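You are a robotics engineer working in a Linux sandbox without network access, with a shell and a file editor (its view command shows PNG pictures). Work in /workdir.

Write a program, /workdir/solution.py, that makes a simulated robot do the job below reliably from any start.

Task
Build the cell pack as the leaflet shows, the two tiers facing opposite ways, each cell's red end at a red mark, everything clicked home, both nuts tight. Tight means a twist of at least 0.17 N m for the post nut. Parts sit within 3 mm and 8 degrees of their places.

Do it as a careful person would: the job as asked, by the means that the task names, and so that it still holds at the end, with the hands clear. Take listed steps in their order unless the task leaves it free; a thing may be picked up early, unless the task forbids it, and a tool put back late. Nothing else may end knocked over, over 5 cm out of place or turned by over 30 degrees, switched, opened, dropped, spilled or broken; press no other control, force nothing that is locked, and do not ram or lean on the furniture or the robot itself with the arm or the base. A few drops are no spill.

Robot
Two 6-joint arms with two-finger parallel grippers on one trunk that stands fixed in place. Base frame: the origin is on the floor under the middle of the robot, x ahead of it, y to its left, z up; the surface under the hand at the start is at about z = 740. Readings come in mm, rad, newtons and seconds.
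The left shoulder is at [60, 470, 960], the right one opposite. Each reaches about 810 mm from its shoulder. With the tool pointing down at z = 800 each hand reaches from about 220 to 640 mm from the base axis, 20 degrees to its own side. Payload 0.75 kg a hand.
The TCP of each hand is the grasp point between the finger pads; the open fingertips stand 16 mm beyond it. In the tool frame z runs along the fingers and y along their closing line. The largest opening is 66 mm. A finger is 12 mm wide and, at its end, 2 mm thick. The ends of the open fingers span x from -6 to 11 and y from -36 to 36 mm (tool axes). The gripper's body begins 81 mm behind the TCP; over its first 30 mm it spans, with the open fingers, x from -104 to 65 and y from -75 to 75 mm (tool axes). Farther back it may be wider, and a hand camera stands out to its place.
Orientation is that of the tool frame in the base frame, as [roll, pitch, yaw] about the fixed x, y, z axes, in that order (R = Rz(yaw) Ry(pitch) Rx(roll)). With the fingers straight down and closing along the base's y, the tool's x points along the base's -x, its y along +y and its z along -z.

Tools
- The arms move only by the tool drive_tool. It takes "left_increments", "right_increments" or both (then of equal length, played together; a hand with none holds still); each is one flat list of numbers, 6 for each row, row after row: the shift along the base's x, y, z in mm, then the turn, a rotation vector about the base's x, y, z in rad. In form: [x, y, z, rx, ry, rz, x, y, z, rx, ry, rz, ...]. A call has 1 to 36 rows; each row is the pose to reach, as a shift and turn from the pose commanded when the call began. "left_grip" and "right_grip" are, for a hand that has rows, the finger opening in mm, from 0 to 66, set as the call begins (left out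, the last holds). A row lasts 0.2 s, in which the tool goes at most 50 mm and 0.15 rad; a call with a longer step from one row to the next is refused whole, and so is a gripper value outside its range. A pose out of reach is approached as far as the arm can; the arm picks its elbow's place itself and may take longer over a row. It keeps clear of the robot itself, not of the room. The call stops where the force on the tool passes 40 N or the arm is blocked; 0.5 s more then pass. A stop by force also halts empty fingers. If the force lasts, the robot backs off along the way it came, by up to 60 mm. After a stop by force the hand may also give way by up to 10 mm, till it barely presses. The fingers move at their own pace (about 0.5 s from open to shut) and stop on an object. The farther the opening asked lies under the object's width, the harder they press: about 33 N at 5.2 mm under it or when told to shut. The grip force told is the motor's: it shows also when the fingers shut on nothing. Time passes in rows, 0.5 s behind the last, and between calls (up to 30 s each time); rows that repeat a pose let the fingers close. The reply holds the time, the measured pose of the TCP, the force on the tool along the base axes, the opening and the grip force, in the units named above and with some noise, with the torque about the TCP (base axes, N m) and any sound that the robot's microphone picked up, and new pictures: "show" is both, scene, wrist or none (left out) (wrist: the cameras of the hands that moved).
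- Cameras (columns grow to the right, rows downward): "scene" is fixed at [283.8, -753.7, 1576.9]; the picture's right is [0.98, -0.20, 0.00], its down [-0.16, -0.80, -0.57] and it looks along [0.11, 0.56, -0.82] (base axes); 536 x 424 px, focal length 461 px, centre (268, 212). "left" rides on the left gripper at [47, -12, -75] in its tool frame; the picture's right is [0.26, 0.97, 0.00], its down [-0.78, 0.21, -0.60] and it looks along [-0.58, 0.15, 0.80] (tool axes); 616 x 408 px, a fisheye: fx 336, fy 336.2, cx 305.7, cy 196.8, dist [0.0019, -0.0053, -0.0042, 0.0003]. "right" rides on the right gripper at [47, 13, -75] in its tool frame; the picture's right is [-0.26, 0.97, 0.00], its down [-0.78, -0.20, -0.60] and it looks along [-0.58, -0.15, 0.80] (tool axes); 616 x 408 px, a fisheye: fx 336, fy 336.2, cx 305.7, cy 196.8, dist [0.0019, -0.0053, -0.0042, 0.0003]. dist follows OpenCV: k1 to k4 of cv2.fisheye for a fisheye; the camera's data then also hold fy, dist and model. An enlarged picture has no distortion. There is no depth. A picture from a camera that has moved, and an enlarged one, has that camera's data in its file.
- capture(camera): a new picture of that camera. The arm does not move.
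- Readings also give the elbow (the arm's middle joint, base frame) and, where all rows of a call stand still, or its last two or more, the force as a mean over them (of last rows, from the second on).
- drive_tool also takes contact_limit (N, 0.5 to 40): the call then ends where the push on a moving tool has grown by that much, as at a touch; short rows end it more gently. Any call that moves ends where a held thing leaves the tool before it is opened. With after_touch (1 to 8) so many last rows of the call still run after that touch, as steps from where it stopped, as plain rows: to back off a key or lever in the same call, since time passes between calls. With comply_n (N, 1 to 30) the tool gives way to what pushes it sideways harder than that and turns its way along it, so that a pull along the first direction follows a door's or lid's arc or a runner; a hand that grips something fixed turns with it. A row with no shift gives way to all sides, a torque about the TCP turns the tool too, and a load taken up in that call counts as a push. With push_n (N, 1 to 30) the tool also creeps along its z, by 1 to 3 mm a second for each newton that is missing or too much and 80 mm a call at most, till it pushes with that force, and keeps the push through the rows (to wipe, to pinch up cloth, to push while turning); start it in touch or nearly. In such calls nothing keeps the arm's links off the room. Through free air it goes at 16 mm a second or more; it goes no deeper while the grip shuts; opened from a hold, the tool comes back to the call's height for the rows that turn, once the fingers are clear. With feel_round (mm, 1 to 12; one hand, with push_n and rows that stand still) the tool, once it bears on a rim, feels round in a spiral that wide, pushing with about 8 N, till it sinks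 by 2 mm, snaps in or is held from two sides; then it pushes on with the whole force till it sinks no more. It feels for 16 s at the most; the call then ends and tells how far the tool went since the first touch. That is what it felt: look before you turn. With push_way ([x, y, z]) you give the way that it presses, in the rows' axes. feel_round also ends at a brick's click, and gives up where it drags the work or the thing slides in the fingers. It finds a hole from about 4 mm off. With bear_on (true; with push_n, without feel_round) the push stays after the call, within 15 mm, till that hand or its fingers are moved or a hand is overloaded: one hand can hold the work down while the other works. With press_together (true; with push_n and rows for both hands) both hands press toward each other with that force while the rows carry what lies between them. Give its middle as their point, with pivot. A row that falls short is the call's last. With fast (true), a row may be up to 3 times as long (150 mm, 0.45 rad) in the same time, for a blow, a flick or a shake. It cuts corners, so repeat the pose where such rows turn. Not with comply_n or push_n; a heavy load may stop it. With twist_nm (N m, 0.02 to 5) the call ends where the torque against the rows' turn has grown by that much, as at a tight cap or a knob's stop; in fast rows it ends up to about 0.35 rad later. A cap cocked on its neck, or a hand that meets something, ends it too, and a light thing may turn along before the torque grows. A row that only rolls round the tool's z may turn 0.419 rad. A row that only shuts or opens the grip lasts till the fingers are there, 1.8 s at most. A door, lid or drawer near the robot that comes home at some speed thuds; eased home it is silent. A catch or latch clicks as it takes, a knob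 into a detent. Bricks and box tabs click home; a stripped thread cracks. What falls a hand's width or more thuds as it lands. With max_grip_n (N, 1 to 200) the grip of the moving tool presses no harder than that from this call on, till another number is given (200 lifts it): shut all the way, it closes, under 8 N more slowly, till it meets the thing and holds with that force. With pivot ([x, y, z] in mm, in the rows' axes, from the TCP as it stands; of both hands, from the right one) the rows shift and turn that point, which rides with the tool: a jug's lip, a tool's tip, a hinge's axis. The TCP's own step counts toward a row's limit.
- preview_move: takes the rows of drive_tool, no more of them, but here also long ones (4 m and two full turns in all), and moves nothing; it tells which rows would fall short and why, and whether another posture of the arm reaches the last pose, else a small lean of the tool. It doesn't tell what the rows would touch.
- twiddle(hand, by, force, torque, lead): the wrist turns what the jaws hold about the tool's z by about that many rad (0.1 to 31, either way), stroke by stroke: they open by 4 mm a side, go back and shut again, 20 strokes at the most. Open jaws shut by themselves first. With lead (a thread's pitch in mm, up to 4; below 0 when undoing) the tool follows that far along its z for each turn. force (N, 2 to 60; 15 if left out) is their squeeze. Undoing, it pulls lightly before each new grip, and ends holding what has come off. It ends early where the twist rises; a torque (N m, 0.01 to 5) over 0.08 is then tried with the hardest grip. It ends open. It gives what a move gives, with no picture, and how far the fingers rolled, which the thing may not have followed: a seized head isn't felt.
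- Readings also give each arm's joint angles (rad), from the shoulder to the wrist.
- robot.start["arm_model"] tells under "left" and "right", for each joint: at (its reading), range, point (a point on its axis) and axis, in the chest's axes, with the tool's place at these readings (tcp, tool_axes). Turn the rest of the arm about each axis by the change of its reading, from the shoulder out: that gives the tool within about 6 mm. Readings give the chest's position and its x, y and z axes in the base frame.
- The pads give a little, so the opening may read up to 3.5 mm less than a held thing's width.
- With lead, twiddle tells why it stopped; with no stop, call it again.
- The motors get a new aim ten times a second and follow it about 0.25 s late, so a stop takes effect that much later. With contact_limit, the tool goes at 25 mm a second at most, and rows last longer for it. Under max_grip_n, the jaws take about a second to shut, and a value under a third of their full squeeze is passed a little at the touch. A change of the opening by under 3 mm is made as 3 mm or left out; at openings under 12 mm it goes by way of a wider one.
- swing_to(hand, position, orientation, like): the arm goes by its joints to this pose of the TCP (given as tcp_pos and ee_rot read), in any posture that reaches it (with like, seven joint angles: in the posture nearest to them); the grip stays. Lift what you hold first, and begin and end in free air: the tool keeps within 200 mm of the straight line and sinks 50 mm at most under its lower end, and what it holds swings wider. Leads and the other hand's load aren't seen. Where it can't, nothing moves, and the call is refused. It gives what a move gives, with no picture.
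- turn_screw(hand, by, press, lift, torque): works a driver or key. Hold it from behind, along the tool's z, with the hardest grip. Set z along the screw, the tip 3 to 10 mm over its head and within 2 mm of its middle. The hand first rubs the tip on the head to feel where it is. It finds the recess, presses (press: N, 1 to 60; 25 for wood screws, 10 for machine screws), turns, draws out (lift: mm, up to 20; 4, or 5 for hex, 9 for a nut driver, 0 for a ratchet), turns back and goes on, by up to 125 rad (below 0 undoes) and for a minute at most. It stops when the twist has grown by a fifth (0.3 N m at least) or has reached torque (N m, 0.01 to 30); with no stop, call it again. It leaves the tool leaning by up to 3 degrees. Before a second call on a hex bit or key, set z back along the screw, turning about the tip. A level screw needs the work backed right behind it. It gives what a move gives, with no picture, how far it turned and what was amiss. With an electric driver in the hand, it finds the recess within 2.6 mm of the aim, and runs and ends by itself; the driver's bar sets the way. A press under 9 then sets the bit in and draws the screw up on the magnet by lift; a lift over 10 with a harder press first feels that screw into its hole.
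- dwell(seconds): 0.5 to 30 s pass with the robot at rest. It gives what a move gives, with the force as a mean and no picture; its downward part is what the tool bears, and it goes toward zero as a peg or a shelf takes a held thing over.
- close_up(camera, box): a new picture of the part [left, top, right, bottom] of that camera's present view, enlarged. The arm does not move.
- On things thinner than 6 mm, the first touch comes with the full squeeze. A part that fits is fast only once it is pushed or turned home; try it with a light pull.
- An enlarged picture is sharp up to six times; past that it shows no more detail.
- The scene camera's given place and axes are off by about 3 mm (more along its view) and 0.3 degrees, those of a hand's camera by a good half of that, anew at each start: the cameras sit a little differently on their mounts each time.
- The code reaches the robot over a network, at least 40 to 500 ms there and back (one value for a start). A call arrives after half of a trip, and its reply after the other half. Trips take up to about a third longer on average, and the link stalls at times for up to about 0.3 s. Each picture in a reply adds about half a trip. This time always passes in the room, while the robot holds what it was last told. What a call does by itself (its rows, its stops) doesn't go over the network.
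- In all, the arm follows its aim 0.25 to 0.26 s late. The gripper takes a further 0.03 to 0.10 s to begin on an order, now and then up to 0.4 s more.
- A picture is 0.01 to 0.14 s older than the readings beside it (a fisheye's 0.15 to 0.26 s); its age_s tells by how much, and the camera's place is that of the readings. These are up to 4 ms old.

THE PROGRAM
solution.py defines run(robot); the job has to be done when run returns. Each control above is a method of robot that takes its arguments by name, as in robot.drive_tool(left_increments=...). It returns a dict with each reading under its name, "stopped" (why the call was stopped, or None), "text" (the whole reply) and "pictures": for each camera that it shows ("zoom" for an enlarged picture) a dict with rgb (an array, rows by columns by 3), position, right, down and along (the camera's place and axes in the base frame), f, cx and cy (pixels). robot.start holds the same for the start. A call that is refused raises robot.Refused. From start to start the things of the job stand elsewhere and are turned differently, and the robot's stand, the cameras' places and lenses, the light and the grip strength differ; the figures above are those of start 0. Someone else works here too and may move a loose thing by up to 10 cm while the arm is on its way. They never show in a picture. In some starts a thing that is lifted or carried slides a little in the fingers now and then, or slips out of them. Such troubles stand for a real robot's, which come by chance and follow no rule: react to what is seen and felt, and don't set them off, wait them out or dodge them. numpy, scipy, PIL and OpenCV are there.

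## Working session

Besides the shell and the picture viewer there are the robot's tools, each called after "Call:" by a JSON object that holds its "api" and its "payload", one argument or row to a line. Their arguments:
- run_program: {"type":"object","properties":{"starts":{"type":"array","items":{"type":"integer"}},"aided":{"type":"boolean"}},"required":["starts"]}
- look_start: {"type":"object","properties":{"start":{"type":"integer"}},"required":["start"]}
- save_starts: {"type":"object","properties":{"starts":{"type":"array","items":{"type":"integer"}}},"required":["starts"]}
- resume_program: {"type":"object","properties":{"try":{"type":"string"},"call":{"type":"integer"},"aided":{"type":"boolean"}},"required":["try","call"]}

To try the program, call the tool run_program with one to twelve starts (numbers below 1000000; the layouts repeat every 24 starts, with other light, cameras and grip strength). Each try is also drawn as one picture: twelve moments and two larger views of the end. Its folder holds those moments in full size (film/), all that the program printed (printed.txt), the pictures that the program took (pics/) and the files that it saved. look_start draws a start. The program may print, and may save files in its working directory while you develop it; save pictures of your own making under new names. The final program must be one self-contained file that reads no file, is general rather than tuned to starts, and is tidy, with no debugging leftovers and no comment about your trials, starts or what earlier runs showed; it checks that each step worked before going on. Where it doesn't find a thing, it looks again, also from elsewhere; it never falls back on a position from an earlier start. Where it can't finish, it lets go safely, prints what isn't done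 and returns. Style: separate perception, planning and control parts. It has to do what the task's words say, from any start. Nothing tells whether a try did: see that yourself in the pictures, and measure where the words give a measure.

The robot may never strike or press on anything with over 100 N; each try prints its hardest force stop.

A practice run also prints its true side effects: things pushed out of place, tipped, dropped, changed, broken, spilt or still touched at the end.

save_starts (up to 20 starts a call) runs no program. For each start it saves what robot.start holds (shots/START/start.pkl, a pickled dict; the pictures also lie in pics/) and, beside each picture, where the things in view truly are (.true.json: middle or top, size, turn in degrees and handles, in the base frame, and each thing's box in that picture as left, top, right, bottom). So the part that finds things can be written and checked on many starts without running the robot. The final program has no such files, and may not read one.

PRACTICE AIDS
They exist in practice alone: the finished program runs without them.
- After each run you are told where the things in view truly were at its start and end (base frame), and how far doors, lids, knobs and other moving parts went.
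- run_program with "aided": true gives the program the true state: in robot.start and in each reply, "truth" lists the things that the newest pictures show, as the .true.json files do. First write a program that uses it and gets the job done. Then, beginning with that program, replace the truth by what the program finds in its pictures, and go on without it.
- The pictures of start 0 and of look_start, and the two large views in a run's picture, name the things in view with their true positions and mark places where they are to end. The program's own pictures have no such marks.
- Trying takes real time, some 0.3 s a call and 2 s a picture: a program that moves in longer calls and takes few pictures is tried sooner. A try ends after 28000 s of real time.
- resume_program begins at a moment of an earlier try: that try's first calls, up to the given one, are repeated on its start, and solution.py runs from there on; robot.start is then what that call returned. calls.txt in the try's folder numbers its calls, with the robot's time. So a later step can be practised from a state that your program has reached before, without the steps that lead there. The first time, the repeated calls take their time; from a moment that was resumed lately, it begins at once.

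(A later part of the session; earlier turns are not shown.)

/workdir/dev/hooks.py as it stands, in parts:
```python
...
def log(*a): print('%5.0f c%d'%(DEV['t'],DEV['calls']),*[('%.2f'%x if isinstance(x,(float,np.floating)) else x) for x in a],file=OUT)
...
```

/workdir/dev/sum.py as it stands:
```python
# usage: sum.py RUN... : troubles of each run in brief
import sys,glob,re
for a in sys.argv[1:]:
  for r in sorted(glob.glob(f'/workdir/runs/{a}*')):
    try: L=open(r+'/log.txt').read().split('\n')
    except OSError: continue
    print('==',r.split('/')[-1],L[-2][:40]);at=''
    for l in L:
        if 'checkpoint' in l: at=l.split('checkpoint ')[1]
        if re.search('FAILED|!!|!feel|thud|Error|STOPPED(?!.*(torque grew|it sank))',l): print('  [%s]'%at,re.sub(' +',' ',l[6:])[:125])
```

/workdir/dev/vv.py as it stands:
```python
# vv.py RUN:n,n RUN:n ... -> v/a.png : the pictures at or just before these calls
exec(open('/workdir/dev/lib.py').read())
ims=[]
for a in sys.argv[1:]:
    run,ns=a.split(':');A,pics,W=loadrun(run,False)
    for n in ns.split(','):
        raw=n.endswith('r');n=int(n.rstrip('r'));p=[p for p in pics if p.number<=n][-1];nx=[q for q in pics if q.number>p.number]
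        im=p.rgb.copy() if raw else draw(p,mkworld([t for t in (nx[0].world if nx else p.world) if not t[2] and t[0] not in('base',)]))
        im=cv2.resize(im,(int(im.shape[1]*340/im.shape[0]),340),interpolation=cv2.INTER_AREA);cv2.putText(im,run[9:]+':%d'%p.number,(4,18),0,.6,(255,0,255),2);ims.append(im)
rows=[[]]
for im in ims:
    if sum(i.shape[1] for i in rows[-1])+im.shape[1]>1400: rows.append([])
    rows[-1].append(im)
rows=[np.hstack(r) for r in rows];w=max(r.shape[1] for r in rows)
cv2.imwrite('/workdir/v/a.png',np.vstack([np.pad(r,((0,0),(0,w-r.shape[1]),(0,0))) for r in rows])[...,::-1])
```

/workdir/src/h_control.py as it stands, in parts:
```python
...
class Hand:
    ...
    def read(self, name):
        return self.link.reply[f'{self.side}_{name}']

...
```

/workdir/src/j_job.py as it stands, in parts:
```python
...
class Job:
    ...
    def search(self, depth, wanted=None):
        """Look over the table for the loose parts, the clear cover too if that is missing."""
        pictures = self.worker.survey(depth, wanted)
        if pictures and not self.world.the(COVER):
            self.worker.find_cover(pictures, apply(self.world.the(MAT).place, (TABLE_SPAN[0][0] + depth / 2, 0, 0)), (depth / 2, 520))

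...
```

```bash
cd /workdir
python3 - <<'E'
s=open('/workdir/dev/sum.py').read()
s=s.replace("at=''\n","at='';seen={}\n").replace("""print('  [%s]'%at,re.sub(' +',' ',l[6:])[:125])""","""
            k=at+re.sub('[-\\\\d. ]','',l)[:24];seen[k]=seen.get(k,0)+1
            if seen[k]<3 and 'survey 0 220' not in l: print('  [%s]'%at,re.sub(' +',' ',l[6:]).replace('STOPPED drive_tool stopped in','STOP').replace('the force on the tool passed its limit at','')[:70]+'+'*(seen[k]>1))""")
open('/workdir/dev/sum.py','w').write(s)
E
cat > dev/plugs.py <<'E'
# usage: plugs.py NAME RUN... : first entries of a part
import glob,re,sys
name=sys.argv[1]
for run in sorted(sum([glob.glob(f'/workdir/runs/{p}*_start*') for p in sys.argv[2:]],[])):
    L=open(run+'/log.txt').read().split('\n');first=False
    for i,l in enumerate(L):
        m=re.search(r'approach (.) .*cost ([\d.]+) tilts (\d+) (\d+) w ([\d.]+).* to '+name,l)
        if m: a=m.groups();first=True;held=[]
        if first and ' held ' in l: held.append(' '.join(l.split()[3:5]))
        if first and 'enter '+name in l:
            j=i
            while 'align' not in L[j]: j-=1
            seg=L[j:i+1];first=False
            sk=re.search(r'above ([-\d.]+)',seg[0]).group(1),re.search(r'\[(.*?)\]',seg[1]).group(1).split()
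            ex=''.join('P' if ' press' in s else 'F' if '!feel' in s else '' for s in seg)
            print(run.split('/')[-1][:3]+run[-2:],*a[:1],'tilt',a[3],'w',a[4][:2],held[1],'|',sk[0],*sk[1],ex,'!!'*('!!' in l))
E
python3 dev/plugs.py plug 047 050 | sort -k4 -n
```

```text
04751 r tilt 45 w 16 0.90 77 | 7.4 -1.41 -1.82 -12.18  
04752 r tilt 45 w 16 0.90 86 | 7.5 -1.21 -2.27 -12.22  
04753 r tilt 45 w 16 0.91 85 | 4.8 -1.35 -1.49 -9.15  
04755 r tilt 45 w 16 0.90 83 | 9.1 -0.37 -2.21 -9.42 PF !!
04758 l tilt 45 w 16 0.89 78 | 7.5 -0.95 1.64 -10.1 P 
04764 r tilt 45 w 16 0.99 149 | 6.8 -1.25 -1.56 -9.66 P 
05073 r tilt 45 w 16 0.91 87 | 4.7 -1.38 -1.39 -10.77  
05074 r tilt 45 w 16 0.88 88 | 0.9 -0.28 -0.12 -1.44 PF 
05078 l tilt 45 w 16 0.83 55 | 4.5 -0.75 2.3 -11.73  
05081 r tilt 45 w 16 0.90 77 | 6.9 -1.39 -1.47 -10.69  
05083 r tilt 45 w 16 0.90 78 | 4.0 -1.55 -1.03 -10.15  
05089 r tilt 45 w 16 0.90 78 | 7.8 -0.79 -1.13 -7.67 PF !!
05090 r tilt 45 w 16 0.90 78 | 8.0 -1.25 -2.19 -12.35  
04761 r tilt 60 w 16 0.97 126 | 4.5 -1.41 -1.5 -9.35  
04762 r tilt 60 w 16 0.99 119 | 4.2 -0.55 -1.69 -9.28  
04763 r tilt 60 w 16 0.98 111 | 1.3 0.3 -0.22 -0.12 PF 
04767 r tilt 60 w 16 0.99 106 | 7.5 -1.84 -2.12 -11.89  
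05072 r tilt 60 w 16 0.99 111 | 5.2 -1.41 -1.29 -9.25  
05077 l tilt 60 w 16 0.97 111 | 6.2 -0.55 1.26 -5.36 PF 
04756 l tilt 67 w 16 0.91 106 | 3.2 -0.41 0.73 -7.77  
04763 l tilt 67 w 16 0.97 112 | 2.8 0.48 0.19 -1.71 PF 
05084 r tilt 67 w 16 0.92 101 | 5.7 -0.33 -1.15 -5.68 PF 
05087 l tilt 67 w 16 0.89 99 | 7.1 0.06 0.72 -5.27 PF !!
05087 r tilt 68 w 16 0.92 101 | 5.0 0.12 -1.01 -3.72 PF !!
```

```bash
cd /workdir; sed -n '/checkpoint cover/,$p' runs/050_start87/log.txt | grep -v unsteady | sed 's/  */ /g' | cut -c1-120 | head -22; python3 dev/vv.py 050_start87:1240r,1241,1253r 050_start89:1190r,1199r
```

```text
 2374 c1219 == checkpoint cover
 2374 c1219 approach l plug(338 74 745 y-122 e33) cost 4.17 tilts 24 67 w 16.60 28.60 to plug
 2383 c1224 measure plug 0.96 152 [-1.27 0.6 1.01 1.57 1.22 -0.03]
 2383 c1224 seen [-1.47 0.46 1.12 0.66 1.53 0.3 ] ok
 2392 c1227 grasp miss [ 1.95 -0.69 -0.06 -0.02 -0.34 -0.12] gap 15.80 33.80
 2406 c1234 held 0.99 124 [ 0.72 -0.37 0.01 0.29 -0.32 -0.24]
 2408 c1235 pack True [ 0.49 -0.04 -0.47 -0.07 0.07 0.11] [463.54 7.65 749.44]
 2412 c1238 held 0.89 99 [-0.19 -0.03 0.15 0.27 -0.76 0.19]
 2414 c1239 pack True [-0.09 -0.3 -0.15 0.01 0.12 0. ] [463.45 7.35 749.29]
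 2424 c1246 align 2.48 -> 0.25 in 7, above 7.1
 2426 c1247 sink 14.06 [ 0.06 0.72 -5.27] F [-4.4, 13.1, 8.8]
 2429 c1249 press 3 [ 0.63 -1.16 6.88] from [ 0.36 -0.87 6.79] tilt68 [-7. 14. 12.]
 2443 c1250 STOPPED drive_tool stopped in row 2 (left hand): it sank and bears again, or is held from two sides; the com
 2443 c1250 text ['the left tool went since the first touch: [8.7, 3.2, -11.5]']
 2444 c1251 !feel [ 10.14 1.24 -11.71 -1.37 -1.13 -0.23]
 2447 c1254 held 0.97 99 [ 0.26 -0.03 -0.12 0.07 -0.68 0.49]
 2447 c1254 enter plug 0.00 [1.24 1.31] aside 11.0 !!
 2452 c1258 held 0.99 126 [ 0.19 -0.07 -0.41 -0.26 0.36 -0.08]
 2454 c1259 pack True [-0.06 -0.01 0.31 -0.04 -0.24 -0.12] [463.38 7.34 749.61]
 2458 c1262 held 0.93 108 [-0.14 0.03 -0.04 0.16 -0.69 -0.03]
 2460 c1263 pack True [ 0.07 0.13 -0.29 0.02 0.25 0.08] [463.46 7.47 749.31]
 2471 c1271 align 1.92 -> 0.92 in 8, above 11.6
```

```bash
cd /workdir; wc -l src/*.py; ls runs | tail -20
```

```text
   152 src/a_geometry.py
   216 src/b_parts.py
   305 src/c_vision.py
   197 src/d_arm.py
   140 src/e_world.py
   346 src/f_find.py
   303 src/g_plan.py
   251 src/h_control.py
   554 src/i_skills.py
   189 src/j_job.py
  2653 total
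047_start62
047_start63
047_start64
047_start67
048_start48
048_start53
049_start48
049_start53
050_start72
050_start73
050_start74
050_start77
050_start78
050_start81
050_start83
050_start84
050_start85
050_start87
050_start89
050_start90
```

View /workdir/v/a.png

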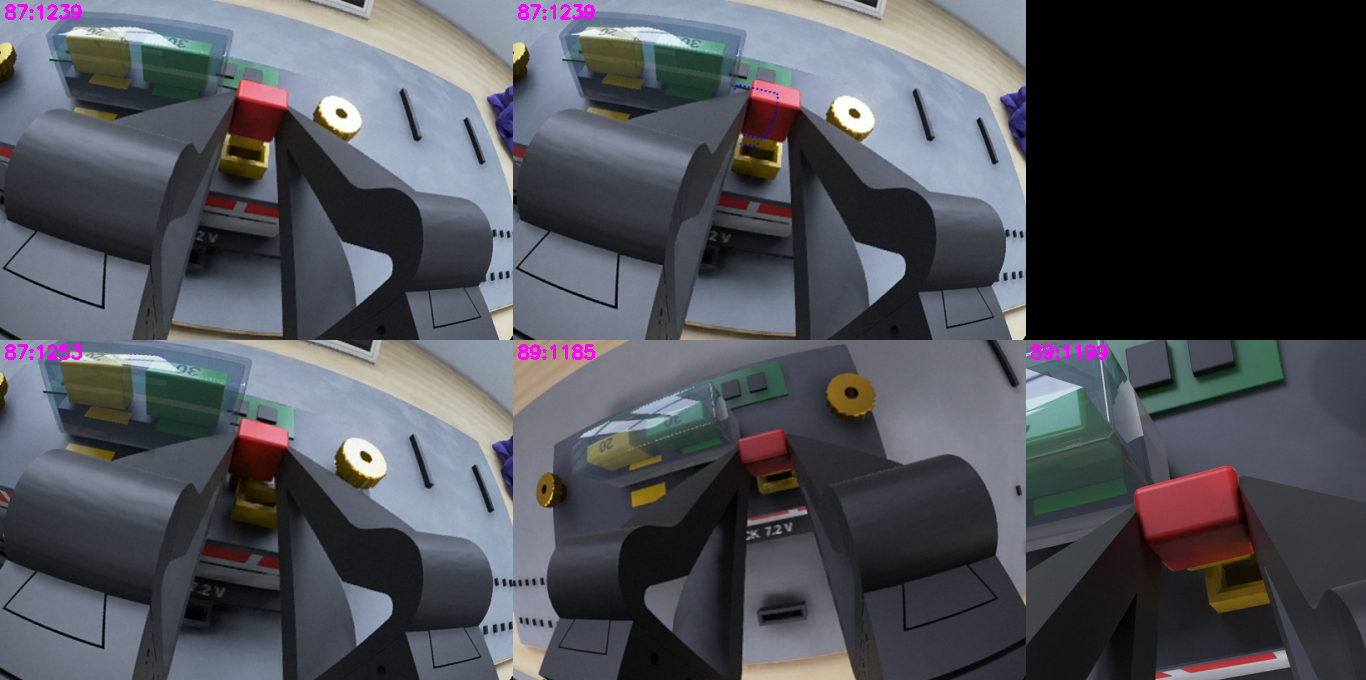

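```bash
cd /workdir; cat src/b_parts.py src/h_control.py
```

```text
# =====================================================================================
# The parts. The pack's frame has its origin under the middle between the posts, x away
# from the robot, y along the posts' line and z up.
# =====================================================================================

WHITE, RED, YELLOW, GREEN = (230, 230, 230), (210, 40, 40), (230, 190, 30), (40, 160, 70)
TEAL, BRASS, STEEL, SLATE = (30, 160, 170), (190, 140, 30), (170, 170, 170), (75, 78, 92)
DARK, BLACK, GROUND, FINGER = (45, 45, 50), (15, 15, 15), (150, 150, 150), (1, 2, 3)
MAT_BLUE, WOOD, SMOKE = (145, 155, 180), (215, 200, 160), (105, 120, 145)
IS_RED, IS_GOLD, IS_GREEN, IS_TEAL = range(4)
TINT_OF = {RED: IS_RED, YELLOW: IS_GOLD, BRASS: IS_GOLD, GREEN: IS_GREEN, TEAL: IS_TEAL}

MAT_Z, TABLE_Z, RISER = 750.0, 740.0, 8.0
ROW_PITCH, MAT_SPAN, TABLE_SPAN = 270.0, ((-206.5, 118.5), (-399.5, 399.5)), ((-272, 400), (-750, 750))
BAYS = (-73.5, -46.5, -19.5, 19.5, 46.5, 73.5)
PLATE, TIER, BAY_FLOOR = 7.2, 22.7, 2.9
PLATE_SPAN = (-55.6, 49.6), (-117.6, 117.6)
POST_Y, POST_TOP = 99.0, 65.0
CELL_RADIUS, CELL_LENGTH = 9.15, 65.0
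DECK_TOP, BLOCK_TOP, SOCKET_TOP = 5.0, 18.9, 16.0
SOCKET_AT, SLOT_Y = (-28.0, -56.0), 19.0
NUT_TOP, BLADE, NOSE = 17.0, 11.5, 9.0
FUSE_SIZE, PLUG_SIZE, COVER_SIZE = (8.9, 28.8, 21.3), (9.8, 16.6, 19.6), (20.0, 80.0, 40.2)


def mark(xs, ys, z, colour):
    return box(xs, ys, (z, z + 0.05), colour)


def tray_shape(z):
    """One tier of bays with its red marks at +x."""
    top, floor = z + TIER, z + BAY_FLOOR
    solids = [box((-44, 44), (-87, 87), (z, floor), WHITE), box((-34, 34), (-4.9, 4.9), (z, top - 0.3), WHITE)]
    for side in (-1, 1):
        wall = ((44, z), (44, top), (34.8, top), (32.9, top - 3.1), (32.9, z))
        solids.append(Solid([(side * x, y, h) for x, h in wall for y in (-87, 87)], WHITE))
        solids.append(box((-16, 16), (side * 87, side * 111), (z, top), WHITE))
    divider = ((9.6, z), (9.6, z + 11.9), (11.6, z + 14.5), (13.5, z + 14.5), (13.5, z))
    for y in BAYS:
        solids += [Solid([(x, y + side * d, h) for d, h in divider for x in (-32.9, 32.9)], WHITE) for side in (-1, 1)]
        solids += [mark((35.5, 43.4), around(y, 22), top, RED), box((44, 44.05), around(y, 22), (z + 7.6, z + 20.8), RED),
                   mark(around(20, 15), around(y, 4), floor, RED), mark(around(20, 4), around(y, 15), floor, RED)]
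    return solids


def deck_shape():
    solids = [box((-44, 44), (-110.5, 110.5), (0, DECK_TOP), SLATE), box((-8, 8), (-38, 38), (DECK_TOP, BLOCK_TOP), DARK),
              mark((-24, -15), (-31, -7), DECK_TOP, GREEN), mark((-24, -15), (7, 31), DECK_TOP, YELLOW),
              box((16.1, 40), (-70, 70), (DECK_TOP, 6.4), GREEN),
              box(around(SOCKET_AT[0], 12.1), around(SOCKET_AT[1], 19.1), (DECK_TOP, SOCKET_TOP), YELLOW)]
    solids += [box(around(27.5, 10.8), around(y, 9.9), (6.4, 8.5), DARK) for y in (-55, -40, -10, 25, 40, 55)]
    for side in (-1, 1):
        solids.append(rod((0, side * 98.7, 0), 2, 4.1, (DECK_TOP, DECK_TOP + 0.05), BLACK))
        solids.append(mark(around(0, 5.7), around(side * SLOT_Y, 27.7), BLOCK_TOP, BLACK))
    return solids


def base_shape():
    posts = [rod((0, side * POST_Y, 0), 2, 2.85, (PLATE, POST_TOP), STEEL, 12) for side in (-1, 1)]
    return tray_shape(PLATE) + posts + [box(*PLATE_SPAN, (0, PLATE - 0.3), DARK), box((-55.3, -45.7), (42.4, 69.8), (PLATE - 0.3, 18.6), YELLOW)]


def holder_shape():
    return tray_shape(0) + [rod((0, side * POST_Y, 0), 2, 3.9, (TIER, TIER + 0.05), BLACK) for side in (-1, 1)]


def pegs(length, height):
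    return [box(around(x, length), around(side * (166 + 19 * k), 2.8), (0, height), DARK)
            for x in (-125.2, -173.5) for side in (-1, 1) for k in range(12)]


def mat_shape():
    """The mat with its pegs and stands, and the table under it."""
    solids = [box(*MAT_SPAN, (TABLE_Z - MAT_Z, 0), MAT_BLUE), box(*TABLE_SPAN, (-40, TABLE_Z - MAT_Z), WOOD)]
    solids += pegs(7.8, 3.7)
    stands = ((-15.5, 12.5, 19.5, 10), (42, 9.6, 32.5, 13), (100.5, 9.6, 32.5, 13))
    return solids + [box(around(-173, thick), around(y, wide), (0, high), DARK) for y, thick, wide, high in stands]


def with_tints(solids, wanted):
    return [solid for solid in solids if TINT_OF.get(solid.colour) in wanted]


def block(size, colour, bevel=0.0):
    return box(around(0, size[0]), around(0, size[1]), (0, size[2]), colour, bevel)


def fuse_shape(colour):
    return [block(FUSE_SIZE, colour, 0.5)] + [box((-0.5, 0.5), (side * 4.5, side * 12.5), (-BLADE, 0), STEEL) for side in (-1, 1)]


def cover_shape():
    points = block(np.add(COVER_SIZE, (0, 0, 1)), SMOKE, 1.0).points - EZ
    return [Solid(points[points[:, 2] > -0.5], SMOKE)]


class Grip:
    """A place to hold a part by. The fingers come down the frame's z, close along its y and reach `depths` below it.

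    The point `centre` of the pads (along the tool's x) goes to one of the `spots` on the frame's x.
    """

    def __init__(self, frame, width, depths, spots=(0,), centre=3.6):
        self.frame, self.width, self.depths, self.spots, self.centre = frame, width, depths, spots, centre


def block_grips(size, axes):
    """Grips on a block from each of its sides, closing along some of its axes."""
    size, grips = np.array(size), []
    for up in np.vstack([np.eye(3), -np.eye(3)]):
        for across in (np.eye(3)[axis] for axis in axes if not up[axis]):
            along = np.cross(across, up)
            height, length = np.abs(up) @ size, np.abs(along) @ size
            depth = min(height / 2 - 0.7, 6.0)
            frame = pose(EZ * size[2] / 2 + up * max(height / 2 - 9, 0), np.stack([along, across, up], 1))
            grips.append(Grip(frame, across @ size, (depth, depth - 3), np.linspace(-1, 1, 3 if length < 30 else 5) * (length / 2 - 7)))
    return grips


class Kind:
    """A sort of part: its shape, its grips, its first solids' tints, the turns in which it rests and those that leave it the same."""

    def __init__(self, name, shape, grips=(), tints=(), rests=((0, 0, 0),), twins=((0, 0, 0),), squeeze=200.0, convincing=0.7):
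        self.name, self.shape, self.grips, self.tints, self.squeeze, self.convincing = name, shape, grips, tints, squeeze, convincing
        self.skin = skin(shape, 4.0) if grips else None
        self.cores = [solid.middle + 0.7 * (skin([solid], solid.radius / 4) - solid.middle) for solid in shape[:len(tints)]]
        self.twins = np.array([spin(turn) for turn in twins])
        self.rests = [self.resting(spin(turn)) for turn in rests]
        self.overturned = pose(EZ * shape[0].points[:, 2].max(), rot(UPSIDE_DOWN))

    def resting(self, turned):
        """The pose in which the part, so turned, lies centred on the level z = 0."""
        points = apply(turned, np.vstack([solid.points for solid in self.shape]))
        middle = (points.min(0) + points.max(0)) / 2
        return shift(-middle[0], -middle[1], -points[:, 2].min()) @ turned


QUARTER = np.pi / 2
UPRIGHT, ON_FACE, ON_END, UPSIDE_DOWN = (0, 0, 0), (0, QUARTER, 0), (QUARTER, 0, 0), (0, np.pi, 0)
EITHER_WAY = ((0, 0, 0), (0, 0, np.pi))

MAT = Kind('mat', mat_shape())
BASE = Kind('base', base_shape(), [Grip(shift(z=PLATE + TIER - 3.8), 9.8, (3.3,), (-12, -6, 0, 6, 12))])
HOLDER = Kind('upper holder', holder_shape(), [Grip(flat(x, y, TIER - 9, QUARTER), 11.0, (7.0, 3.0), (-1.5, 0, 1.5))
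                                             for x in (-38.5, 38.5) for y in BAYS[2:4]])
DECK = Kind('fuse deck', deck_shape(), [Grip(flat(0, 0, BLOCK_TOP - 7, QUARTER), 16.0, (5.0,), (-8, 0, 8))])
CELL = Kind('cell', [rod((0, 0, 0), 0, CELL_RADIUS, (-31.75, 16.75), TEAL), rod((0, 0, 0), 0, CELL_RADIUS, (16.75, 31.75), RED)],
            [Grip(np.eye(4), 2 * CELL_RADIUS, (4.0,), (-16, -8, 0, 8, 16))], (IS_TEAL, IS_RED),
            twins=[EX * angle * DEG for angle in (0, -5, 5, -10, 10, -20, 20, -32, 32)])
NUT = Kind('nut', [rod((0, 0, 0), 2, 11.15, (8, NUT_TOP), BRASS), rod((0, 0, 0), 2, 6.8, (0, 8), BRASS),
                   rod((0, 0, 0), 2, 3.28, (NUT_TOP, NUT_TOP + 0.05), BLACK)],
           [Grip(shift(z=12.5), 22.5, (9.0,), centre=2.0), Grip(pose(EZ * 12.5, rot(ON_FACE)), 22.5, (7.0,)),
            Grip(pose(EZ * 12.5, rot(UPSIDE_DOWN)), 22.5, (3.3,))], (IS_GOLD,), (UPRIGHT, (0, 70 * DEG, 0), ON_FACE, UPSIDE_DOWN),
           [EZ * angle * DEG for angle in range(0, 360, 10)], convincing=0.45)
YELLOW_FUSE, GREEN_FUSE = (Kind(name, fuse_shape(colour), block_grips(FUSE_SIZE, (0, 1)), (tint,), (ON_FACE, ON_END), EITHER_WAY)
                           for name, colour, tint in (('yellow fuse', YELLOW, IS_GOLD), ('green fuse', GREEN, IS_GREEN)))
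PLUG = Kind('plug', [block(PLUG_SIZE, RED, 0.9), box(around(0, 5.5), around(0, 12.7), (-NOSE, 0), YELLOW, 0.2)],
            block_grips(PLUG_SIZE, (0, 1)), (IS_RED, IS_GOLD), (ON_FACE, ON_END), EITHER_WAY)
COVER = Kind('cover', cover_shape(), block_grips(COVER_SIZE, (0, 2)), (), (ON_FACE, UPRIGHT, UPSIDE_DOWN, ON_END), EITHER_WAY, 15.0, 0.6)

LARGE, FUSES = (BASE, HOLDER, DECK), (YELLOW_FUSE, GREEN_FUSE)
STOCK = {CELL: 12, NUT: 2, YELLOW_FUSE: 1, GREEN_FUSE: 1, PLUG: 1, COVER: 1}

# Room to leave for the leaflet behind the mat, the cloth beside it and the pegs on it.
SURROUNDINGS = [box((135, 400), (-235, 235), (-10, 350), WHITE), box((-40, 400), (-800, -425), (-10, 60), DARK)] + pegs(12, 6.5)
# The robot's own stand, which it keeps its hands clear of.
STAND_SHAPE = [box((100, 180), (-600, 600), (700, 850), DARK), box((100, 158), (-600, 600), (700, 950), DARK)]
# A part that stops this far above its seat's mouth is held up by something else.
BLOCKED = 9.0


class Seat:
    """A part's `home` in the pack, with heights above that: at `entry` its `guides` meet the pack, `bite` lower they are surely
    in, and at `give` it comes to rest, let go from `drop` higher. It is pressed with `forces` while held, and after that on its `top`.
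    """

    def __init__(self, name, kind, home, guides, entry, top, forces=(), bite=3.0, give=0.0, drop=0.0):
        self.name, self.kind, self.home, self.guides = name, kind, home, np.array(guides, float)
        self.entry, self.top, self.forces, self.bite, self.give, self.drop = entry, top, forces, bite, give, drop
        self.clicks = kind not in (HOLDER, DECK, NUT)
        self.shape = moved(kind.shape, home)

    def admits(self, offsets):
        """Whether a part is in, with its guides so far off their homes. A nut is once it is down and centred on its post."""
        aside, heights = np.linalg.norm(offsets[:, :2], axis=1).max(), offsets[:, 2]
        if self.kind is NUT:
            return 2 < heights[0] and (heights[0] < self.entry + 0.3 if aside < 1.4 else aside < 2.2 and heights[0] < self.entry - 1)
        if self.kind is CELL:
            return aside < 10 and heights.min() > -6 and heights.mean() < self.entry - self.bite
        return aside < 5 and heights.min() > -6 and heights.max() < self.entry - self.bite

    def overturned(self, heights):
        """Whether a part that has stopped at these heights without a click is upside down: a cover then lands on the fuses,
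        and a fuse on the block, without meeting its contacts.
        """
        return heights.min() > self.entry + BLOCKED if self.kind is COVER else self.kind in FUSES and heights.max() < 2.8


def cell_seats(tier, z, yaw):
    return [Seat(f'{tier} cell {k + 1}', CELL, flat(0, BAYS[k], z + BAY_FLOOR + CELL_RADIUS, yaw), [(-32, 0, 0), (32, 0, 0)],
                 20.0, 8.2, bite=2.0, give=10.5, drop=2.5) for k in (5, 4, 0, 1, 2, 3)]


HOLDER_Z, DECK_Z = PLATE + TIER, PLATE + 2 * TIER
HOLES, RISING = [(0, -POST_Y, 0), (0, POST_Y, 0)], (6, 11, 16, 21)
HOLDER_SEAT = Seat('upper holder', HOLDER, flat(0, 0, HOLDER_Z, np.pi), HOLES, POST_TOP - HOLDER_Z, TIER, (6,))
DECK_SEAT = Seat('fuse deck', DECK, shift(z=DECK_Z), HOLES, POST_TOP - DECK_Z, BLOCK_TOP, (6,))
NUT_SEATS = [Seat(f'{side} nut', NUT, shift(0, y, DECK_Z + DECK_TOP), [(0, 0, 0)], POST_TOP - DECK_Z - DECK_TOP, NUT_TOP, bite=0.8)
             for side, y in (('left', POST_Y), ('right', -POST_Y))]
FUSE_SEATS = [Seat(kind.name, kind, shift(0, y, DECK_Z + BLOCK_TOP), [(0, -8, -BLADE), (0, 8, -BLADE)], BLADE, FUSE_SIZE[2], RISING)
              for kind, y in ((YELLOW_FUSE, SLOT_Y), (GREEN_FUSE, -SLOT_Y))]
COVER_SEAT = Seat('cover', COVER, shift(z=DECK_Z + DECK_TOP), [(0, -38, 0), (0, 38, 0)], BLOCK_TOP - DECK_TOP, COVER_SIZE[2], bite=6.0)
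PLUG_SEAT = Seat('plug', PLUG, shift(*SOCKET_AT, DECK_Z + SOCKET_TOP), [(0, -5, -NOSE), (0, 5, -NOSE)], NOSE, PLUG_SIZE[2], RISING)
LEAFLET = [*cell_seats('lower', PLATE, 0), HOLDER_SEAT, *cell_seats('upper', HOLDER_Z, np.pi), DECK_SEAT, *NUT_SEATS, *FUSE_SEATS, COVER_SEAT, PLUG_SEAT]


# =====================================================================================
# Control
# =====================================================================================

MOST_ROWS = 34
# How far a joint's aim leads it (rad): for each unit of its load, while it slides, and at most while it sticks.
DROOP = np.array([0, -7, -3.8, -19, -22, 0]) / 1000
SLIDING = np.array([2.4, 7, 6, 2.5, 3.4, 3]) / 1000
STICKING = np.array([3.5, 7, 7, 5.5, 5.5, 7]) / 1000
LOADED_FRICTION = np.array([0, 4, 0, 0, 0, 0]) / 1000
STIFFNESS = np.array([240, 240, 230, 40, 40, 40])
# The share of each joint's friction that a push has to overcome, and the force from which a push is given in one go.
PRESSING, FIRM = np.array([0, 0.85, 1, 0, 0, 0]), 35
SHOULDER, ROLL = np.eye(6)[[1, 5]]
AIM_LOW = JOINT_LOW - [0, 0, 0.04, 0, 0.1, 0]


class Failed(Exception):
    """A step did not work."""


class Link:
    """Passes calls to the robot, keeps the newest of each reading and counts the clicks that are heard."""

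    def __init__(self, robot):
        self.robot, self.reply, self.clicks = robot, dict(robot.start), 0

    def call(self, tool, **arguments):
        try:
            reply = getattr(self.robot, tool)(**arguments)
        except self.robot.Refused as refusal:
            raise Failed(f'{tool} was refused: {refusal}') from refusal
        self.clicks += any(line.startswith('heard') and ('snap' in line or 'click' in line) for line in reply['text'].splitlines())
        self.reply.update({'stopped': None}, **reply)
        return self.reply


class Hand:
    """Moves one arm along paths of joint angles, making up for the joints' friction, and takes its pictures.

    `held` is the thing between its fingers, `load` that thing's pose in the tool's frame, and `plan` the transfer it was taken for.
    `lost` lists the things that have slipped from it.
    """

    def __init__(self, link, side):
        self.link, self.side = link, side
        self.lens = Picture(link.reply['pictures'][side])
        self.arm, self.mounts = Arm(side, inv(self.reading) @ self.lens.camera), 1
        self.signs = np.where([1, 0, 0, 1, 0, 1], -self.arm.sign, 1)
        self.aim, self.opening = self.balance(self.q), self.gap
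        self.held, self.load, self.plan, self.hold_gap, self.lost = None, None, None, 0.0, []

    def read(self, name):
        return self.link.reply[f'{self.side}_{name}']

    @property
    def reading(self):
        return pose(self.read('tcp_pos'), Rotation.from_euler('xyz', self.read('ee_rot')).as_matrix())

    @property
    def q(self):
        """The joint angles: their own coarse readings, refined by the reading of the tool's pose."""
        coarse = np.delete(self.read('joint angles'), 2) * self.signs
        tool, origins, axes = self.arm.chain(coarse)
        trust = 1 / np.array([0.1] * 3 + [0.001] * 3) ** 2
        rates = np.hstack([np.cross(axes, tool[:3, 3] - origins), axes])
        return coarse + np.linalg.solve(rates * trust @ rates.T + np.eye(6) / 0.0006 ** 2, rates * trust @ between(tool, self.reading))

    @property
    def tool(self):
        return self.arm.true_pose(self.q)

    @property
    def gap(self):
        return self.read('finger_gap')

    def command(self, aims, grip=None, **options):
        """Send the motors through joint aims, one for each row or as many more as the rows' limits need."""
        rows, last = [], self.aim
        for aim in np.clip(aims, AIM_LOW, JOINT_HIGH):
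            count = 1
            while row_efforts(self.arm, np.linspace(last, aim, count + 1)).max() > 1:
                count += 1
            rows += list(np.linspace(last, aim, count + 1)[1:])
            last = aim
        if grip is not None:
            options[f'{self.side}_grip'] = self.opening = float(grip)
        while rows:
            start = self.arm.read_pose(self.aim)
            steps = [between(start, p) for p in self.arm.read_pose(np.array(rows[:MOST_ROWS]))]
            count = next((k for k, step in enumerate(steps) if np.linalg.norm(step[3:]) > 2.9), len(steps))
            reply = self.link.call('drive_tool', **{f'{self.side}_increments': np.ravel(steps[:count]).tolist()}, **options)
            self.aim, rows = (self.q, []) if reply['stopped'] else (rows[count - 1], rows[count:])
            self.check_hold()

    def check_hold(self):
        if self.held:
            self.held.place = self.tool @ self.load
            if abs(self.gap - self.hold_gap) > 3 or 'left the tool' in (self.link.reply['stopped'] or ''):
                self.lost.append(self.let_go())
                raise Failed(f'the {self.lost[-1].kind.name} slipped out of the fingers')

    def let_go(self):
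        thing, self.held = self.held, None
        thing.held = False
        return thing

    def balance(self, q):
        """The aim at which the motors just bear the arm's weight."""
        return q + DROOP * self.arm.loads(q)

    def friction(self, q, unloaded):
        return unloaded + LOADED_FRICTION * self.arm.loads(q)

    def anchor(self):
        """Set the motors' aim anew by a swing on the spot: a stop or a row that fell short leaves it unknown."""
        self.aim = np.clip(self.balance(self.q), AIM_LOW, JOINT_HIGH)
        tool = self.arm.read_pose(self.aim)
        self.link.call('swing_to', hand=self.side, position=tool[:3, 3].tolist(), like=np.insert(self.aim * self.signs, 2, 0).tolist(),
                       orientation=Rotation.from_matrix(tool[:3, :3]).as_euler('xyz').tolist())
        self.check_hold()

    def follow(self, path, rest=0, **options):
        """Go through joint angles, one for each row."""
        at, way, aims = self.q, np.zeros(6), []
        for q in path:
            moves = np.abs(q - at) > 0.001
            way, at = np.where(moves, np.sign(q - at), way), np.where(moves, q, at)
            aims.append(self.balance(q) + way * self.friction(q, SLIDING))
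        self.command(aims + aims[-1:] * rest, **options)

    def creep(self, goal, points, share=0.65, rows=2):
        """Lean on the joints, too gently for them to jump, so that points on the tool drift towards a goal pose's."""
        q = self.q
        miss = (apply(goal, points) - apply(self.tool, points)) * [1, 1, 0.3]
        rates = self.arm.rates(q, points) * [1, 1, 0.3]
        wanted = np.einsum('pjk,pk->j', rates, miss) / np.maximum(np.sqrt((rates ** 2).sum((0, 2)) * len(points)), 60)
        self.command([self.balance(q) + share * self.friction(q, STICKING) * np.clip(wanted / 0.3, -1, 1)] * rows)

    def line(self, goal, speed=8.0, **options):
        """Move the tool straight to a pose, by about `speed` mm in a row."""
        start = self.tool
        step = between(start, goal)
        count = int(max(np.linalg.norm(step[:3]), 100 * np.linalg.norm(step[3:])) / speed) + 2
        shares = np.sin(np.linspace(0, QUARTER, count + 1)[1:]) if count > 2 else (0.5, 1)
        self.follow(self.arm.joints(np.array([nudge(start, step * share) for share in shares])), **options)

    def miss(self, goal, points):
        """How far points on the tool are from where a goal pose has them: to the side, and in height."""
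        off = apply(self.tool, points) - apply(goal, points)
        return np.linalg.norm(off[:, :2], axis=1).max(), off[:, 2].mean()

    def settle(self, goal, points, tolerance, tries=4):
        """Work points on the tool to within a tolerance of where a goal pose has them."""
        for _ in range(tries):
            aside, above = self.miss(goal, points)
            if max(aside, 0.7 * abs(above)) < tolerance or self.link.reply['stopped']:
                break
            if aside > 3 or abs(above) > 1.5:
                self.follow([self.arm.joints(goal)])
            else:
                self.creep(goal, points)

    def on_arc(self, goal, points):
        """The tool's pose at its present height from which the shoulder alone would lower it to a goal pose."""
        q = self.arm.joints(goal)
        return self.arm.true_pose(q + SHOULDER * self.miss(goal, points)[1] / self.arm.rates(q, points)[:, 1, 2].mean())

    def align(self, goal, points, tolerance, tries=8):
        """Work points on the tool onto the shoulder's arc down to a goal pose. Returns how far they stay off."""
        for _ in range(tries):
            wanted = self.on_arc(goal, points)
            if self.miss(wanted, points)[0] < tolerance:
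                break
            self.creep(wanted, points)
        return self.miss(self.on_arc(goal, points), points)[0]

    def sink(self, depth, points):
        """Lower points on the tool by the shoulder alone, which moves without jumps."""
        q, depth = self.q, max(depth, 0)
        turn = -depth / self.arm.rates(q, points)[:, 1, 2].mean()
        self.follow([q + SHOULDER * turn * share for share in np.linspace(0, 1, int(depth / 2.5) + 2)[1:]], rest=1)

    def press(self, goal, point, forces):
        """Push a point on the tool straight down to a goal pose, harder and harder till there is a click, and ease off again."""
        q, clicks = self.arm.joints(goal), self.link.clicks
        lead = -self.arm.rates(q, [point])[0, :, 2] / 1000 / STIFFNESS
        idle = self.balance(q) + PRESSING * np.sign(lead) * self.friction(q, SLIDING)
        for force in forces:
            self.command(np.linspace(self.aim, idle + force * lead, 6 if force < FIRM else 2)[1:])
            if self.link.clicks > clicks or self.link.reply['stopped']:
                break
        self.command(np.linspace(self.aim, self.balance(self.q), 4)[1:])

    def feel(self):
        """Bear down lightly and feel round in a spiral till the held part sinks in."""
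        self.command([self.aim] * 2, push_n=6, feel_round=3, push_way=[0, 0, -1])
        self.anchor()

    def roll(self, angle, step, grip=None, **options):
        """Turn the last joint alone to an angle, by `step` in a row, after the fingers have gone to `grip`. Returns why it stopped."""
        turn, rows = angle - self.aim[5], []
        if grip is not None:
            options[f'{self.side}_grip'] = self.opening = float(grip)
            rows = [0, 0, 0]
        rows += list(np.linspace(0, turn, int(abs(turn) / step) + 2)[1:])
        steps = np.outer(rows, np.r_[0, 0, 0, self.arm.read_pose(self.aim)[:3, 2]])
        stopped = self.link.call('drive_tool', **{f'{self.side}_increments': steps.ravel().tolist()}, **options)['stopped']
        self.aim = self.q if stopped else self.aim + ROLL * turn
        return stopped

    @property
    def twist(self):
        """The torque against a forward roll."""
        return -self.reading[:3, 2] @ self.read('wrist_torque')

    def bear_down(self, share):
        """Take a share of the shoulder's friction off the way down."""
        q = self.q
        self.command([self.balance(q) + SHOULDER * share * self.friction(q, SLIDING)])

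    def grip(self, opening, **options):
        self.command([self.aim], grip=opening, **options)

    def unjam(self):
        """Narrow fingers that could not open as far as told: they are wedged, and would take along what is round them."""
        if self.gap < self.opening - 1.2:
            self.grip(min(self.opening - 3, self.gap))

    def picture(self):
        """A new picture of the hand's camera, taken at rest."""
        for _ in range(3):
            before = self.reading
            self.command([self.aim], show='wrist')
            if np.linalg.norm(between(before, self.reading)[:3]) < 0.8:
                break
        data = self.link.reply['pictures'][self.side]
        self.mounts += 1
        change = between(self.arm.given_mount, inv(self.reading) @ Picture(data).camera)
        self.arm.given_mount = nudge(self.arm.given_mount, change / self.mounts)
        return HandPicture(data, self.arm, self.q, self.gap)

    def close_up(self, point, radius):
        """An enlarged picture of what lies within a radius of a point."""
        seen = apply(inv(self.tool @ self.arm.mount()), point)
        half = np.clip(self.lens.focal[0] * radius / np.linalg.norm(seen), 40, self.lens.height / 2)
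        middle = np.clip(self.lens.project(seen), half, np.array([self.lens.width, self.lens.height]) - half)
        data = self.link.call('close_up', camera=self.side, box=[int(v) for v in np.r_[middle - half, middle + half]])['pictures']['zoom']
        return HandPicture(data, self.arm, self.q, self.gap)
```

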